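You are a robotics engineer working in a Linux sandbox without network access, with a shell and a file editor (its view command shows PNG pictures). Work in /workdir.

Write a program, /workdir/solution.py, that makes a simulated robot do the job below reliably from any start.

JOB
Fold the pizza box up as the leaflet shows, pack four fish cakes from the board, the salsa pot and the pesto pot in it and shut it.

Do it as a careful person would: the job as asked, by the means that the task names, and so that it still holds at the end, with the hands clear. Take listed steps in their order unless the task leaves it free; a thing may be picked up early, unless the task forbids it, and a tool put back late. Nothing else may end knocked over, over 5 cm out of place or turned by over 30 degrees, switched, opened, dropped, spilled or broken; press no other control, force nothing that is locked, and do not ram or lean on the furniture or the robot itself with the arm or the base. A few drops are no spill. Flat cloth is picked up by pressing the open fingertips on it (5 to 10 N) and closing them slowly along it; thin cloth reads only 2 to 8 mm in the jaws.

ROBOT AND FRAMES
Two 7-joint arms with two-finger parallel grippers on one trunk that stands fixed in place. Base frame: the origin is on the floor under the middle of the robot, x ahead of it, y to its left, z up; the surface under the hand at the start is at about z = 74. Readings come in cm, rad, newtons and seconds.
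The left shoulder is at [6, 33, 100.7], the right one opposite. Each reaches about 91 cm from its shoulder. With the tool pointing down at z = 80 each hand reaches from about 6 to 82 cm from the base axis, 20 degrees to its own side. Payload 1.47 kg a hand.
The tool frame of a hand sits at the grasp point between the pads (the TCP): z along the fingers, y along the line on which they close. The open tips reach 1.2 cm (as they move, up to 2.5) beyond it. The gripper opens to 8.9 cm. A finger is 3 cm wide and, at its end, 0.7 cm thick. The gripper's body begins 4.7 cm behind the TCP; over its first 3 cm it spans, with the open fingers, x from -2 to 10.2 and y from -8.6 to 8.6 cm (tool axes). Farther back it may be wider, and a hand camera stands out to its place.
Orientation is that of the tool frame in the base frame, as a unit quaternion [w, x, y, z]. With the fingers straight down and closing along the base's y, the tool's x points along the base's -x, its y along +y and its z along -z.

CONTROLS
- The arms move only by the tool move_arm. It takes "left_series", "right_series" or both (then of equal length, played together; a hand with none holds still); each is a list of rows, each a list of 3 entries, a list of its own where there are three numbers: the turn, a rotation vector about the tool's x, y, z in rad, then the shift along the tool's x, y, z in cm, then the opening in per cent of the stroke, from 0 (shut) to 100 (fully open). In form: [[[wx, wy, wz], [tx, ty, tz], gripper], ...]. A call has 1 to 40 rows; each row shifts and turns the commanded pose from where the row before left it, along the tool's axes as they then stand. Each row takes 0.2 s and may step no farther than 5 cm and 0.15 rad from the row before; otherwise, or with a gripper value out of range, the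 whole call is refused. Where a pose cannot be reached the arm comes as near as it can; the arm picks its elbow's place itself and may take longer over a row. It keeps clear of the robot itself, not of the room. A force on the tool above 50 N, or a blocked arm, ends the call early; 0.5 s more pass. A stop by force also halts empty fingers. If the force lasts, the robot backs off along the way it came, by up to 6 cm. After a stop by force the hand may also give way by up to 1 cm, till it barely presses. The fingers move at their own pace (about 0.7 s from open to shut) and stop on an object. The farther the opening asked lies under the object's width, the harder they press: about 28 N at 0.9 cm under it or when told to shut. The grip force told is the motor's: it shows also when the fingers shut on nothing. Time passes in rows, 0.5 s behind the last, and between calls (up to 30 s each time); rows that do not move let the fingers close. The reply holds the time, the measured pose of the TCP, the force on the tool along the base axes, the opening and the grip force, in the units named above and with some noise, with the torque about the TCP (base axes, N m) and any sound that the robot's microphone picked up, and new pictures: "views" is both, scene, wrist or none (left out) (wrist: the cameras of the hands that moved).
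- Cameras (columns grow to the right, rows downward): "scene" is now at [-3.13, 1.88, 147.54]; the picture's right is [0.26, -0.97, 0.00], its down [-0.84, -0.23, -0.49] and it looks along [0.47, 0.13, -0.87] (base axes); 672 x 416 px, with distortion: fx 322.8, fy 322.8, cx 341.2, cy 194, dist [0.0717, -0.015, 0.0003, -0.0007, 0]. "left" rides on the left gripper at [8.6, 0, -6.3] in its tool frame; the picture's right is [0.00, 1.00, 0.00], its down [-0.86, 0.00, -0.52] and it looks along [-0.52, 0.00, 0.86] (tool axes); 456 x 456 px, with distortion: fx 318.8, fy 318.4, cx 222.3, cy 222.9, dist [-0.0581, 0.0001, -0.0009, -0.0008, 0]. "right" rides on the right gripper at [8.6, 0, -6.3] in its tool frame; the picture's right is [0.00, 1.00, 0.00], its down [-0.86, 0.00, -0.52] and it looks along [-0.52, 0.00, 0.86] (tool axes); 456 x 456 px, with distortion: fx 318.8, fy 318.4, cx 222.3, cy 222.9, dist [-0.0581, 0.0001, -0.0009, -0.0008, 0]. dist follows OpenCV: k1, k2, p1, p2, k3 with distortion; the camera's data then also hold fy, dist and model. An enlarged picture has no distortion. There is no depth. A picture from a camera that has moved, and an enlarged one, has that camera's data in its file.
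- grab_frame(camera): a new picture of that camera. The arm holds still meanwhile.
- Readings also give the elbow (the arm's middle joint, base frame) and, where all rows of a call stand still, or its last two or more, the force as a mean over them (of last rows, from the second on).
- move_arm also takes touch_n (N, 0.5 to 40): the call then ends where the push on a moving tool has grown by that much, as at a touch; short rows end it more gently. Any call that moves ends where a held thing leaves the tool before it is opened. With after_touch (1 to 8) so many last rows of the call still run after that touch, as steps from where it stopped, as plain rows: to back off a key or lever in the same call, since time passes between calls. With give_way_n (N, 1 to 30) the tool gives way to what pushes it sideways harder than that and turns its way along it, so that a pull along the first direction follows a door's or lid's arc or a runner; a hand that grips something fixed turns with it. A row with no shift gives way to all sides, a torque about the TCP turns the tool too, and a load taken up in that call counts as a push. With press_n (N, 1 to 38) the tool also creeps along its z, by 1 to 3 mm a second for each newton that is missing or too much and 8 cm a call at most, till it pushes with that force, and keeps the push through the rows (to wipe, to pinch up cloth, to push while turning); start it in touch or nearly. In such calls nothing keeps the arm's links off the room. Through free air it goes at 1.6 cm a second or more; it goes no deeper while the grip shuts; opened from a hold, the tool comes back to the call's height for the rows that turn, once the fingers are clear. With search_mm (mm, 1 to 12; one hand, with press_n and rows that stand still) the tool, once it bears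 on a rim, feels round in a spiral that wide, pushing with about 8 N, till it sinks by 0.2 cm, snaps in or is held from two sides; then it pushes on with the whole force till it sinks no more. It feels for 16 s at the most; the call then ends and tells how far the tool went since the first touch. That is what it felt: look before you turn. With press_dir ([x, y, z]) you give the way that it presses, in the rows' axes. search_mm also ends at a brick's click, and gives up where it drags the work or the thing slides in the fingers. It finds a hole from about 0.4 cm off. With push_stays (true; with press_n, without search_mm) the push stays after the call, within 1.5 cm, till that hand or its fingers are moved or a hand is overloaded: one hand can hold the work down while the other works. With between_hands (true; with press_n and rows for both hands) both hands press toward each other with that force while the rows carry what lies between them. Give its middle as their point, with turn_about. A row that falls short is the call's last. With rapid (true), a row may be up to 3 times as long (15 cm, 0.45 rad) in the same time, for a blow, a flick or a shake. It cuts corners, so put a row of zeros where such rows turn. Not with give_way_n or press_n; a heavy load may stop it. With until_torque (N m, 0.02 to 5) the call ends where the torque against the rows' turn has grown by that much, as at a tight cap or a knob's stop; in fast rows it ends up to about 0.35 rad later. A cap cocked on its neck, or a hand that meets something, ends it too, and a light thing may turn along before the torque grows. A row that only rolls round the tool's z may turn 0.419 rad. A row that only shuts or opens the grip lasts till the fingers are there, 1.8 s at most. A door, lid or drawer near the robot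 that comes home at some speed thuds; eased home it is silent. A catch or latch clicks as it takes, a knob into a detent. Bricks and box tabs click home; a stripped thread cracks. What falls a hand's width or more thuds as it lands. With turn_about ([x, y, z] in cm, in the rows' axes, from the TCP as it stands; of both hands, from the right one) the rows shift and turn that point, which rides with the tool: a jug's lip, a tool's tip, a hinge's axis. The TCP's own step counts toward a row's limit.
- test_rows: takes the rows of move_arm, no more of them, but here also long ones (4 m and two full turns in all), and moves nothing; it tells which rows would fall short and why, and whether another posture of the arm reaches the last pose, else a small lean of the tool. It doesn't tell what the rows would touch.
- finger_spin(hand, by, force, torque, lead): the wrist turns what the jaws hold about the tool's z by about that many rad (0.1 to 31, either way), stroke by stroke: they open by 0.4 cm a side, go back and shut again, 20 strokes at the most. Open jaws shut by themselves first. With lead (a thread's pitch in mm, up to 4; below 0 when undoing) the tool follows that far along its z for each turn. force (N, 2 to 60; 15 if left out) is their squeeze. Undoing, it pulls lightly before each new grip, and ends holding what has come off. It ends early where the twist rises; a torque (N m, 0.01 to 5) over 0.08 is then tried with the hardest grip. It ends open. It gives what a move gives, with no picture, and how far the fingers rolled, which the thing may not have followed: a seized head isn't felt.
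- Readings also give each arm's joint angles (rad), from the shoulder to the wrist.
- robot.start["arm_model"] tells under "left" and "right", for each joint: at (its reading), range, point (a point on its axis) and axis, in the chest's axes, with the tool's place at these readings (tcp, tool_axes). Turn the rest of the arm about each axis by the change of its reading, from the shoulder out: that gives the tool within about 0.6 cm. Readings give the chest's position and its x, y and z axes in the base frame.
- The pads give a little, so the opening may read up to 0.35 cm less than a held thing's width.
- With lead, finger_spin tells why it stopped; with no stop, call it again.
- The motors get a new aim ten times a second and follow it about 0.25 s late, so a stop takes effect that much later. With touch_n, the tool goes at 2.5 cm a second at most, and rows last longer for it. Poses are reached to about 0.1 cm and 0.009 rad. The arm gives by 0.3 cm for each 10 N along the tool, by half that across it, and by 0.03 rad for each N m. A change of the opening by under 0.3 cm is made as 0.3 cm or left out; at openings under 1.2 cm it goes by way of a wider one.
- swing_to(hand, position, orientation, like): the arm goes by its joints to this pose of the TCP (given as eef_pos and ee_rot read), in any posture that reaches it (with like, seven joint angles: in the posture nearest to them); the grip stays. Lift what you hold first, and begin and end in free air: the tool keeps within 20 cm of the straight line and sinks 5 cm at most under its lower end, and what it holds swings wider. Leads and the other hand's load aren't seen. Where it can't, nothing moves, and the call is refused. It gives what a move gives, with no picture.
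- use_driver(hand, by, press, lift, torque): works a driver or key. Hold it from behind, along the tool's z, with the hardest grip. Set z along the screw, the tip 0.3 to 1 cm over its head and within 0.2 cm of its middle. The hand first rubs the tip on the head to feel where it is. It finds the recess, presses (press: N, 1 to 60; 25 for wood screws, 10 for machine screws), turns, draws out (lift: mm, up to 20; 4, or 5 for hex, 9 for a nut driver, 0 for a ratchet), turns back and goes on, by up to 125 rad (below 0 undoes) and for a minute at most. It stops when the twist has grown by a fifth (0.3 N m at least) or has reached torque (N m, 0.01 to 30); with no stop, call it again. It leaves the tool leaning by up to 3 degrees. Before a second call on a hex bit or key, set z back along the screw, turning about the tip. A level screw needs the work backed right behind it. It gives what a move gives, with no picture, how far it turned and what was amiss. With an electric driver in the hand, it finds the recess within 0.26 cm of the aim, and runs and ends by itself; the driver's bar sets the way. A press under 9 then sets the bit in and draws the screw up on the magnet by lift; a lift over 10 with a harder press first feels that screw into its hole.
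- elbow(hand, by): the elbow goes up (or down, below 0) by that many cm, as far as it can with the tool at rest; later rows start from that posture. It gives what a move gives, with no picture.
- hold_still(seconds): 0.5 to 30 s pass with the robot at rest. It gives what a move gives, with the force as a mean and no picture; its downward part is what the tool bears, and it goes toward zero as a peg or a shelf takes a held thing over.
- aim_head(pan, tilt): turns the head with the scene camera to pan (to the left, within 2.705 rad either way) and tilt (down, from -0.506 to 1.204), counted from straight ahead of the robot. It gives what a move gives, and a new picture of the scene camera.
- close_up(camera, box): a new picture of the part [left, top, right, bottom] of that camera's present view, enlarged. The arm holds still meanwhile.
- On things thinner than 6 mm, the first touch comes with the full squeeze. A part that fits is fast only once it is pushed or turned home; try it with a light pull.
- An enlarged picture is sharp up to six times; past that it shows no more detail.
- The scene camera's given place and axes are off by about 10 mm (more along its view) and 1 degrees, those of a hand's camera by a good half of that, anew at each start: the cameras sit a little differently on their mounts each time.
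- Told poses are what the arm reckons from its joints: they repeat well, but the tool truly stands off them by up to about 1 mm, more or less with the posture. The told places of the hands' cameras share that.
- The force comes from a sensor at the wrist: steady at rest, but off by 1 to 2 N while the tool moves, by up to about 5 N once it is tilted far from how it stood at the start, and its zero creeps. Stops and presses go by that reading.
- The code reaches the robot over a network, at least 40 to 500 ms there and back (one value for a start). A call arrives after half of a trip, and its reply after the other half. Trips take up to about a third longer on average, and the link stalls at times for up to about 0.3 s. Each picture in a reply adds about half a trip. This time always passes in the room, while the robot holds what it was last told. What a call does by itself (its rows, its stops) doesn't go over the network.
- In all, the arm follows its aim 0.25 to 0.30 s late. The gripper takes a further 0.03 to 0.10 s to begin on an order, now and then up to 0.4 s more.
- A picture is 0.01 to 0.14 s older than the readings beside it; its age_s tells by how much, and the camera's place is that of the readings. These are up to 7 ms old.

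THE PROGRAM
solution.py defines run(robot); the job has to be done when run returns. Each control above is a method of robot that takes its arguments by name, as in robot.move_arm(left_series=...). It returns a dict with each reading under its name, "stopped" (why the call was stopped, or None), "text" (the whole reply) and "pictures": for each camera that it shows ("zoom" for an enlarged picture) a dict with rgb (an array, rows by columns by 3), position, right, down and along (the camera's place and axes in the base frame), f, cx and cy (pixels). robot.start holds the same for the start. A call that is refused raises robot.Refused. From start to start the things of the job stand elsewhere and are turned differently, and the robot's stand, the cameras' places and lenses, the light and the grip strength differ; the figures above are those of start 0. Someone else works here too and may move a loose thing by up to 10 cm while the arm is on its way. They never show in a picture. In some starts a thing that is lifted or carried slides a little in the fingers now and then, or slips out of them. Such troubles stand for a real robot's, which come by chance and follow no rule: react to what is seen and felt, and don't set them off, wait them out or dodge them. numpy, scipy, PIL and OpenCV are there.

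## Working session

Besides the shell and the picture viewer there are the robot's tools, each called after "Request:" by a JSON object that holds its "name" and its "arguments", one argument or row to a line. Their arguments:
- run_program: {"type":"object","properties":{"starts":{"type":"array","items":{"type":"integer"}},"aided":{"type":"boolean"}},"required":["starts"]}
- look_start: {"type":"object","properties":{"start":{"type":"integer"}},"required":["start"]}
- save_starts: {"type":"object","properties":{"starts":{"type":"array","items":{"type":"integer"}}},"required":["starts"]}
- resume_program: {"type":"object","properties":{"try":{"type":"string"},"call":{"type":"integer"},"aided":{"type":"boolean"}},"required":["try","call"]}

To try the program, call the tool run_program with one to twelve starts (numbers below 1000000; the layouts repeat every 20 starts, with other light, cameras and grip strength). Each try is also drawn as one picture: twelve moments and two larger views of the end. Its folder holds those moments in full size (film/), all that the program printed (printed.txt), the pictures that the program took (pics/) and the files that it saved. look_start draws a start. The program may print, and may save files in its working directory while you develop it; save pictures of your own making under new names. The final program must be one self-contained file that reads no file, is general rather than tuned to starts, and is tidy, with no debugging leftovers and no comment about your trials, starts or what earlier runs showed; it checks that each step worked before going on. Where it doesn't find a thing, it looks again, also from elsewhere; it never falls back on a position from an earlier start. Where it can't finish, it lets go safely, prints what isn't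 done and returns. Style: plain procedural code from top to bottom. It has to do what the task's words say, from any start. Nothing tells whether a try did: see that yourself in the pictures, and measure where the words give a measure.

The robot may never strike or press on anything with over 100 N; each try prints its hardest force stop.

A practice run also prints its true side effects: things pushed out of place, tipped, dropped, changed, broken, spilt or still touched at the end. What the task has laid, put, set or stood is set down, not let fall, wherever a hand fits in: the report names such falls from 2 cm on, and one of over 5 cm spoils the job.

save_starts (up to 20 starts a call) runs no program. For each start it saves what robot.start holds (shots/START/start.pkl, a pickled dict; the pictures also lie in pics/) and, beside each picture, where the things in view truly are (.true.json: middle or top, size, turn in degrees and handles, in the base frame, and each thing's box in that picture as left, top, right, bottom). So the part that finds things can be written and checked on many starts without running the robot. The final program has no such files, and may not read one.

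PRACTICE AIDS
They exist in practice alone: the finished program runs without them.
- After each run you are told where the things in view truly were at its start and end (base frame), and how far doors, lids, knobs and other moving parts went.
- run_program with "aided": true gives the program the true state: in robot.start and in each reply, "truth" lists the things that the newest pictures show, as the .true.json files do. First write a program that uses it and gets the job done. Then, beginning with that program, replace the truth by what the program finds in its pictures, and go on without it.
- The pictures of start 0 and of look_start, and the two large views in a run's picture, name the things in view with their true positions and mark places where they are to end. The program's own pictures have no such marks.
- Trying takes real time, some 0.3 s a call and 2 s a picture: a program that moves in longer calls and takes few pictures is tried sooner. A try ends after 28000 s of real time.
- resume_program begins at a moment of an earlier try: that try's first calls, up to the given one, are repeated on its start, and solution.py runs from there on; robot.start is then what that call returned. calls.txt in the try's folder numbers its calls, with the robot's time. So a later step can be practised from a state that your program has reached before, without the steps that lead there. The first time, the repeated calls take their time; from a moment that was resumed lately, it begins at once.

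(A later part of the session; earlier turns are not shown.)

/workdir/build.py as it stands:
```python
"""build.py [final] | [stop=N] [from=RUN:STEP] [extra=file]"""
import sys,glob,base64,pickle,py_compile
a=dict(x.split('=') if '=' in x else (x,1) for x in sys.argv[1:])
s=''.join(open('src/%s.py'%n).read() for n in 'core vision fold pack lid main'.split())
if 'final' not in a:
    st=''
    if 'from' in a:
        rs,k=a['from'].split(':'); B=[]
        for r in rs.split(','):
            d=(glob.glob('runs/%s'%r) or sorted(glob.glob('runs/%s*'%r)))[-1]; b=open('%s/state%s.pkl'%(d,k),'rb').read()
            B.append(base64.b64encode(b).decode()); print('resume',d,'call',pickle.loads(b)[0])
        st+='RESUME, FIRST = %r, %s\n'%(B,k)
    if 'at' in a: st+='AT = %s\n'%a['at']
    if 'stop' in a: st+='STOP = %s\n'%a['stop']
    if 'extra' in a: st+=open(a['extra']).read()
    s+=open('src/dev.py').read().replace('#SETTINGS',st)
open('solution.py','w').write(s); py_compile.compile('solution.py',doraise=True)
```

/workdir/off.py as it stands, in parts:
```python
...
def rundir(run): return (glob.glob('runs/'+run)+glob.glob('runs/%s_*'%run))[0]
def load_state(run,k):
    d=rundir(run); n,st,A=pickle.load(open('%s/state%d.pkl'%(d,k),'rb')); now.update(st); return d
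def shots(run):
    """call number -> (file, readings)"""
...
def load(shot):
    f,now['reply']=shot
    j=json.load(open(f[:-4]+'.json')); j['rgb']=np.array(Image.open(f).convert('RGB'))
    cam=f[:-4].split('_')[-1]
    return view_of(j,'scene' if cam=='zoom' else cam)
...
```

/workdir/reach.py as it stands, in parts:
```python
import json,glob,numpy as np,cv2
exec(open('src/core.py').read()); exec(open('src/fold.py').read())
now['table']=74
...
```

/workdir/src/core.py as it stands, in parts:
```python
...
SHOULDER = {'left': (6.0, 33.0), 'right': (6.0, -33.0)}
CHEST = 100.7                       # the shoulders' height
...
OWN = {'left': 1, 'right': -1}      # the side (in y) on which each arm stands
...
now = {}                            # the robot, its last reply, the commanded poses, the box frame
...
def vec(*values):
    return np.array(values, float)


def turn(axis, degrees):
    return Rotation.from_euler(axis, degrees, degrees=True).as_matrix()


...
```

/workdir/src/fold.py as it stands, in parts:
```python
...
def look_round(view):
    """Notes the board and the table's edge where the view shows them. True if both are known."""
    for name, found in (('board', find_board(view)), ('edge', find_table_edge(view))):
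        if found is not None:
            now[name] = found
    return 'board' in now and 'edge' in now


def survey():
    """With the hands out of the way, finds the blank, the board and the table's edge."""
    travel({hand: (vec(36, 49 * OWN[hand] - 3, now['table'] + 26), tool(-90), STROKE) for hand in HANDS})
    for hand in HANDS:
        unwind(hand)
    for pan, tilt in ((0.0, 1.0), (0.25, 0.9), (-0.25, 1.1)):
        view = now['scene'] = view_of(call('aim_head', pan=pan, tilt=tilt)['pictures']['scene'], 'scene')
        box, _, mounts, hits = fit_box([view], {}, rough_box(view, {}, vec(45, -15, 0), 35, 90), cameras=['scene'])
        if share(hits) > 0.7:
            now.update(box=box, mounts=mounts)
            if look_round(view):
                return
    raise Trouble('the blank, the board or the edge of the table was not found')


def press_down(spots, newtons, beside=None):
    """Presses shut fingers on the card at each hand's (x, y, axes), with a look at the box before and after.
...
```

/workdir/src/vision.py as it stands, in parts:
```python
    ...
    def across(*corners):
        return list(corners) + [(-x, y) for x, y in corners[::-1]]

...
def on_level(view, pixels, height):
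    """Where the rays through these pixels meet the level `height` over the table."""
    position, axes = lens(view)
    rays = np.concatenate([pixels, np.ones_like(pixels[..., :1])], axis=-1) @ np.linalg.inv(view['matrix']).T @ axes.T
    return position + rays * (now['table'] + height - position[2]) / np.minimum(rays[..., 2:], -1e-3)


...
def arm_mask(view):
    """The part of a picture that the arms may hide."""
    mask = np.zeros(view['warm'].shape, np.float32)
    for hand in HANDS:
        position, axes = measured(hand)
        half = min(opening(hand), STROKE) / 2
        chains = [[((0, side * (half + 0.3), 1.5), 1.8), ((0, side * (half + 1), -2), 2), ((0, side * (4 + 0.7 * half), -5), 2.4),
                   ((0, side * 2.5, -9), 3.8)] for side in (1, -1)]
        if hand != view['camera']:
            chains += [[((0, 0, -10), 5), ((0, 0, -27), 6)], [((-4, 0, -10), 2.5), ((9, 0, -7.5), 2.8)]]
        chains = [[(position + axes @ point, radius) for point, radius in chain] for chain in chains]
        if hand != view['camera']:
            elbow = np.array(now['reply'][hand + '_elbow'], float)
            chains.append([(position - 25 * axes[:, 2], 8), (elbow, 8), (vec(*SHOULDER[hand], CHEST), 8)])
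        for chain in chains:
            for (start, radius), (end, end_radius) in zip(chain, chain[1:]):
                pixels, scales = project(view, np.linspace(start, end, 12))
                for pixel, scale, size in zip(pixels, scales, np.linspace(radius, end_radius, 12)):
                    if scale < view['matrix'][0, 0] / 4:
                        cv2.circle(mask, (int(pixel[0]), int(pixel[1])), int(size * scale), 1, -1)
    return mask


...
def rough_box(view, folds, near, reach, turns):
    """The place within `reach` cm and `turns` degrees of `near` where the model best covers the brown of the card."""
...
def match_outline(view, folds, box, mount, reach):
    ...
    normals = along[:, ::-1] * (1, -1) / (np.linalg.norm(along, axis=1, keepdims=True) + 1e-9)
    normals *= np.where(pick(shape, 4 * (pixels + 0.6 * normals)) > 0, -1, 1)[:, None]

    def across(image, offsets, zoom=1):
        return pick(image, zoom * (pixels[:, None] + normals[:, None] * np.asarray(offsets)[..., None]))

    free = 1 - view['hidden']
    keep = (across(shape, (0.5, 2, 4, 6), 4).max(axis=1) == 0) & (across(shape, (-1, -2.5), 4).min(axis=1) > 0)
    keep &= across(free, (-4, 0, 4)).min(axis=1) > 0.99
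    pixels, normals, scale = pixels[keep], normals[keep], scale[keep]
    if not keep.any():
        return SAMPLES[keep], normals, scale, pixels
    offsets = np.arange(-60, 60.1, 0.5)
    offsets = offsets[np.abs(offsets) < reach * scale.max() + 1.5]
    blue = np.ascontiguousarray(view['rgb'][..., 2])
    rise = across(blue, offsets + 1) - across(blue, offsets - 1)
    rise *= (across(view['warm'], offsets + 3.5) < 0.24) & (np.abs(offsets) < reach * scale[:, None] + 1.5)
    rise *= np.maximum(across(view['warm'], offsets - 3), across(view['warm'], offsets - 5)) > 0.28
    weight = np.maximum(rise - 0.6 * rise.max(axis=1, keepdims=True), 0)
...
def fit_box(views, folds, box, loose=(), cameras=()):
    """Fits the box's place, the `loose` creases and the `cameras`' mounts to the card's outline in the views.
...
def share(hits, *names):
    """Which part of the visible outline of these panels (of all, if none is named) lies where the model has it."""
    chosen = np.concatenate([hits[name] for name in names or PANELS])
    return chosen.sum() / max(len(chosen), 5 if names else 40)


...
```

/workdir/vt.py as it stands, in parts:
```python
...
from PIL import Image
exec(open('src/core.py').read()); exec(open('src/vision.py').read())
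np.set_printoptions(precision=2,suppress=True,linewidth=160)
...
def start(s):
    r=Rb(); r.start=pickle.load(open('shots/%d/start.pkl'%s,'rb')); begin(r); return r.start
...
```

View /workdir/pics/m.png

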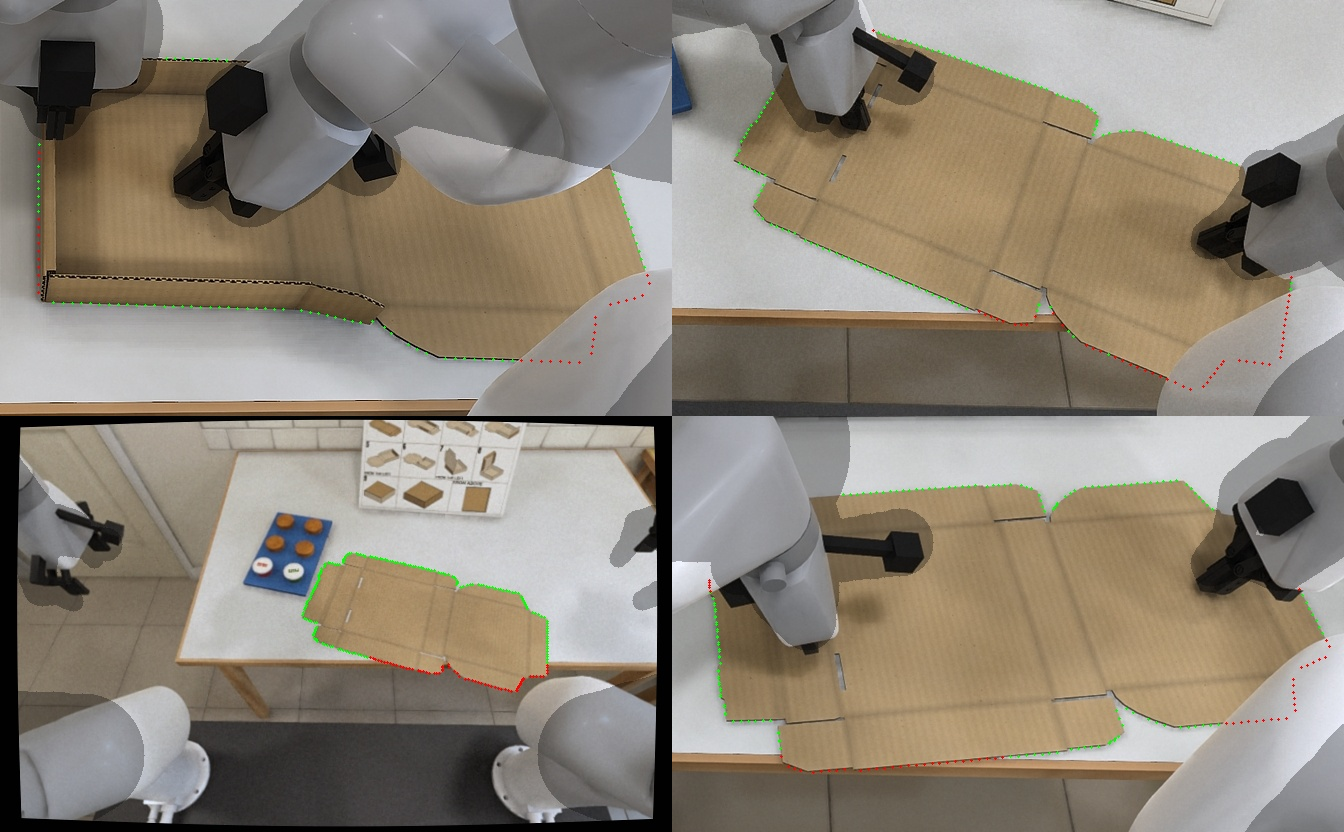

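```bash
cd /workdir && cat kin.py | head -50; cat off.py; python3 - <<'E'
import pickle,glob,numpy as np
s=pickle.load(open(glob.glob('shots/*/start.pkl')[0],'rb'))
for h in ('left','right'):
    m=s['arm_model'][h]
    print(h, type(m), m.keys() if isinstance(m,dict) else '')
    print(m)
    print(s[h+'_elbow'])
E
ls runs/088_start25/pics | head; ls shots | head -30
```

```text
import numpy as np,pickle
from scipy.spatial.transform import Rotation as Rot
M=pickle.load(open('/workdir/shots/0/start.pkl','rb'))['arm_model']
def rot(a,t):
    K=np.array([[0,-a[2],a[1]],[a[2],0,-a[0]],[-a[1],a[0],0]]); return np.eye(3)+np.sin(t)*K+(1-np.cos(t))*K@K
def fk(h,q):
    m=M[h]; R=np.eye(3); t=np.array([0,0,100.7]); P=[];Ax=[]
    for i in range(7):
        a=np.array(m['axis'][i]); a/=np.linalg.norm(a); p=np.array(m['point'][i])
        P.append(R@p+t); Ax.append(R@a)
        Ri=rot(a,q[i]-m['at'][i]); t=t+R@(p-Ri@p); R=R@Ri
    return R@np.array(m['tcp'])+t,R@np.array(m['tool_axes']).T,np.array(P),np.array(Ax)
def ik(h,p,R,q0,it=80):
    q=np.array(q0,float); lo,hi=np.array(M[h]['range']).T
    for _ in range(it):
        t,Rt,P,Ax=fk(h,q)
        e=np.r_[(p-t)/30,Rot.from_matrix(R@Rt.T).as_rotvec()]
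        if np.linalg.norm(e)<1e-4: break
        J=np.vstack([np.cross(Ax,t-P).T/30,Ax.T])
        dq=J.T@np.linalg.solve(J@J.T+1e-3*np.eye(6),e)
        q=np.clip(q+dq*min(1,0.3/np.abs(dq).max()),lo+0.02,hi-0.02)
    return q,np.linalg.norm(e)*30
"""offline helpers: views of a recorded run"""
import json, glob, pickle, re, numpy as np
from PIL import Image
exec(''.join(open('src/%s.py'%n).read() for n in 'core vision fold pack lid'.split()))
def rundir(run): return (glob.glob('runs/'+run)+glob.glob('runs/%s_*'%run))[0]
def load_state(run,k):
    d=rundir(run); n,st,A=pickle.load(open('%s/state%d.pkl'%(d,k),'rb')); now.update(st); return d
def shots(run):
    """call number -> (file, readings)"""
    d=rundir(run); files=[f for f in sorted(glob.glob(d+'/pics/*.png')) if not f.split('/')[-1].startswith('000')]
    out={}; rd={}
    for b in re.split(r'^# ',open(d+'/log.txt').read(),flags=re.M)[1:]:
        n,c=b.split()[:2]
        for k,v in re.findall(r'^((?:left|right)_[a-z_ ]+): (\[[^\]]*\]|[-\d.]+)',b,flags=re.M): rd[k]=eval(v)
        if c in('grab_frame','close_up','aim_head'): out[int(n)]=(files.pop(0),dict(rd))
    return out
def load(shot):
    f,now['reply']=shot
    j=json.load(open(f[:-4]+'.json')); j['rgb']=np.array(Image.open(f).convert('RGB'))
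    cam=f[:-4].split('_')[-1]
    return view_of(j,'scene' if cam=='zoom' else cam)
def true_box(run,n):
    l=[l for l in open(rundir(run)+'/brief.txt') if l.startswith('   fit %d '%n)][-1]
    b,e=[np.array(x.split(),float) for x in re.findall(r'\[([^\]]*)\]',l)[:2]]
    return np.append(b[:2]+turn('z',b[2])[:2,:2]@e[:2],b[2]+e[2])
left <class 'dict'> dict_keys(['at', 'range', 'point', 'axis', 'slides', 'tcp', 'tool_axes'])
{'at': [0.99711, -0.58329, -0.74683, 2.27416, -0.39462, 1.3371, -2.70526], 'range': [[-3.05433, 3.05433], [-2.02458, 2.05949], [-3.05433, 3.05433], [-0.05236, 3.15905], [-3.05433, 3.05433], [-1.65806, 3.10669], [-3.05433, 3.05433]], 'point': [[6.0, 33.0, 0.0], [6.0, 33.0, 0.0], [-2.76, 46.55, 24.46], [1.98, 45.79, 26.58], [34.95, 33.74, 25.61], [34.95, 33.74, 25.61], [41.84, 30.53, 15.91]], 'axis': [[0.0, 0.0, -1.0], [0.8399, 0.5428, 0.0], [0.2989, -0.4625, -0.8347], [0.3086, 0.8745, -0.3741], [-0.8821, 0.4103, 0.2316], [0.4217, 0.9067, -0.0002], [0.0001, 0.0001, 1.0]], 'slides': [False, False, False, False, False, False, False], 'tcp': [41.84, 30.53, 0.93], 'tool_axes': [[-1.0, -0.0009, 0.0001], [-0.0009, 1.0, -0.0001], [-0.0001, -0.0001, -1.0]]}
[2.0, 45.8, 127.31]
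right <class 'dict'> dict_keys(['at', 'range', 'point', 'axis', 'slides', 'tcp', 'tool_axes'])
{'at': [0.07173, 0.3365, 0.50981, 1.47655, -0.1665, 1.372, -2.55254], 'range': [[-3.05433, 3.05433], [-2.02458, 2.05949], [-3.05433, 3.05433], [-0.05236, 3.15905], [-3.05433, 3.05433], [-1.65806, 3.10669], [-3.05433, 3.05433]], 'point': [[6.0, -33.0, 0.0], [6.0, -33.0, 0.0], [15.65, -32.31, 27.66], [19.78, -29.44, 26.14], [49.63, -10.97, 26.86], [49.63, -10.97, 26.86], [55.95, -6.75, 17.15]], 'axis': [[0.0, 0.0, 1.0], [-0.0717, 0.9974, 0.0], [0.3293, 0.0237, 0.9439], [-0.5221, 0.8375, 0.1611], [0.8143, 0.5457, -0.198], [-0.5569, 0.8306, -0.0013], [0.0003, -0.0013, -1.0]], 'slides': [False, False, False, False, False, False, False], 'tcp': [55.95, -6.77, 2.17], 'tool_axes': [[-1.0, -0.0016, -0.0003], [-0.0016, 1.0, -0.0013], [0.0003, -0.0013, -1.0]]}
[19.81, -29.39, 126.81]
000_left.json
000_left.png
000_right.json
000_right.png
000_scene.json
000_scene.png
004_scene.json
004_scene.png
006_zoom.json
006_zoom.png
0
1
10
11
12
13
14
15
16
17
18
19
2
3
4
5
6
7
8
9
```

```bash
cd /workdir && python3 - <<'E'
s=open('src/vision.py').read()
s=s.replace("""            elbow = np.array(now['reply'][hand + '_elbow'], float)
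            chains.append([(position - 25 * axes[:, 2], 8), (elbow, 8), (vec(*SHOULDER[hand], CHEST), 8)])
""","""            elbow = np.array(now['reply'][hand + '_elbow'], float)
            inward = OWN[hand] * turn('z', -OWN[hand] * np.degrees(now['reply'][hand + '_joint angles'][0])) @ vec(0, -5, 0)
            chains.append([(position - 25 * axes[:, 2], 8), (elbow, 8), (vec(*SHOULDER[hand], CHEST + 3) + inward, 10)])
""")
s=s.replace("""    keep &= across(free, (-4, 0, 4)).min(axis=1) > 0.99
""","""    keep &= across(free, (-4, 0, 4)).min(axis=1) > 0.99
    keep &= on_level(view, pixels + 4 * normals, 0)[:, 0] > now.get('edge', 0) + 0.3
""")
open('src/vision.py','w').write(s)
E
cat > v4.py <<'E'
from off import *
import sys
ims=[]
for run,k,n in (('088_start23',5,159),('088_start25',1,11),('088_start27',1,3),('088_start29',1,8),('088_start21',8,None),('088_start30',7,None)):
    load_state(run,k); S=shots(run)
    if n is None: n=[m for m in S if m>=pickle.load(open('%s/state%d.pkl'%(rundir(run),k),'rb'))[0] and 'zoom' in S[m][0]][0]
    v=load(S[n]); im=np.clip(v['rgb']*200*(1-0.4*v['hidden'][...,None]),0,255).astype(np.uint8); ims.append(cv2.resize(im,(504,312)))
cv2.imwrite('pics/m.png',np.vstack([np.hstack(ims[:3]),np.hstack(ims[3:])])[...,::-1])
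E
python3 v4.py
```

```text
(no output)
```

View /workdir/pics/m.png

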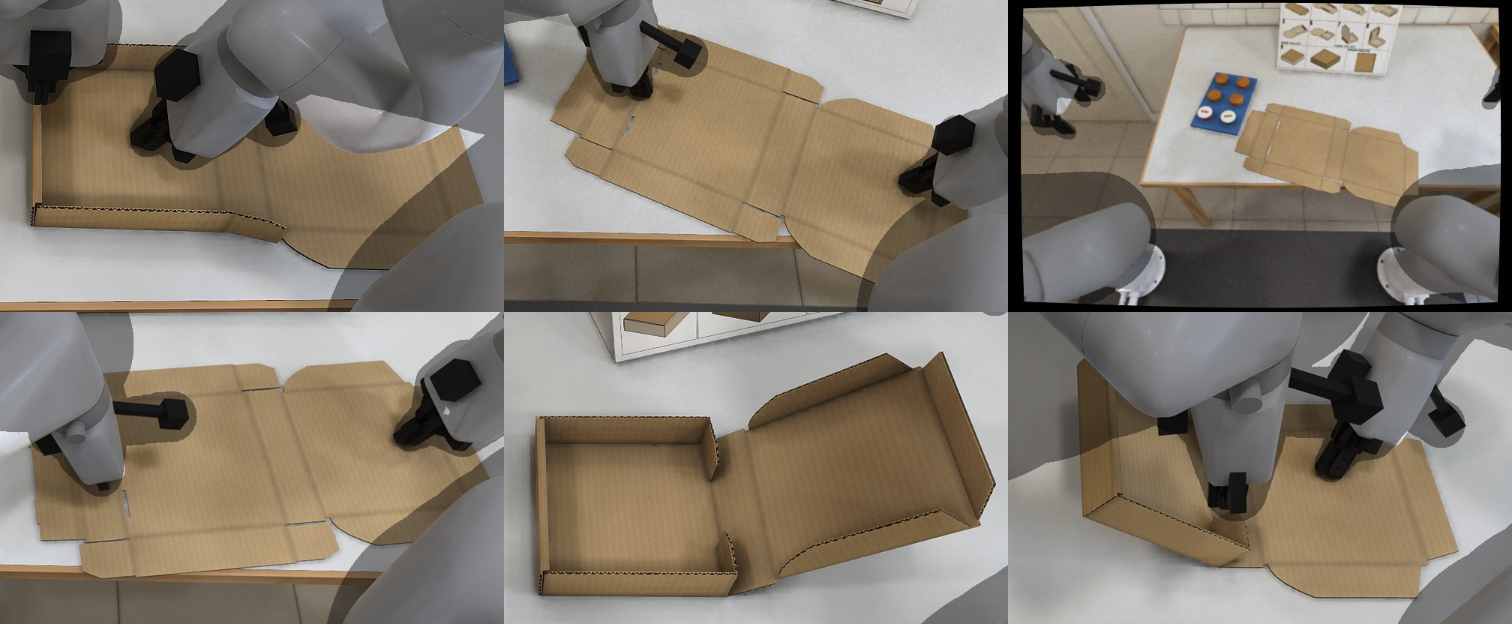

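```bash
cd /workdir && python3 - <<'E'
s=open('src/vision.py').read()
s=s.replace("(vec(*SHOULDER[hand], CHEST + 3) + inward, 10)","(vec(*SHOULDER[hand], CHEST + 2) + inward, 8)")
open('src/vision.py','w').write(s)
s=open('src/fold.py').read()
s=s.replace("""        box, _, mounts, hits = fit_box([view], {}, rough_box(view, {}, vec(45, -15, 0), 35, 90), cameras=['scene'])
        if share(hits) > 0.7:
            now.update(box=box, mounts=mounts)
            if look_round(view):
                return
""","""        if look_round(view):
            box, _, mounts, hits = fit_box([view], {}, rough_box(view, {}, vec(45, -15, 0), 35, 90), cameras=['scene'])
            if share(hits) > 0.7:
                now.update(box=box, mounts=mounts)
                return look_round(view)
""")
open('src/fold.py','w').write(s)
E
python3 v4.py; python3 build.py
```

```text
(no output)
```

View /workdir/pics/m.png

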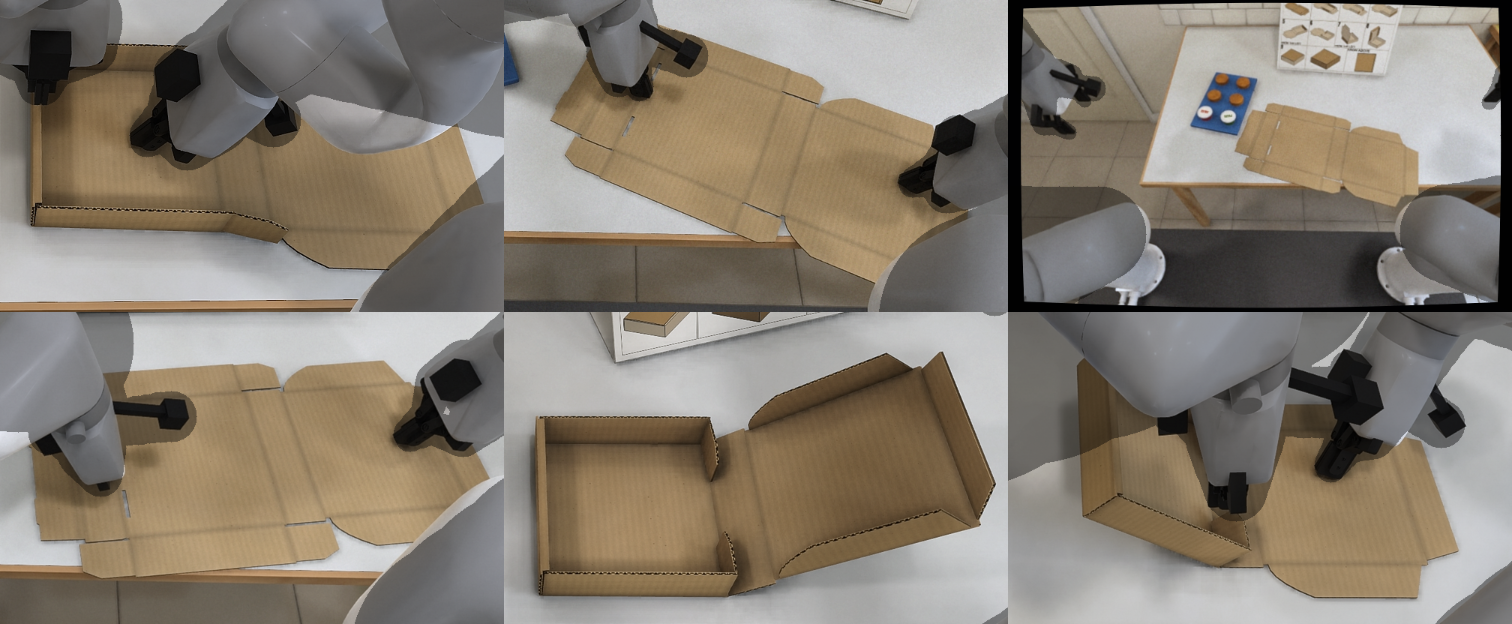

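```bash
cd /workdir && sed -i 's/CHEST + 2) + inward, 8)/CHEST + 2) + inward, 8.7)/' src/vision.py && python3 build.py
```

```text
(no output)
```

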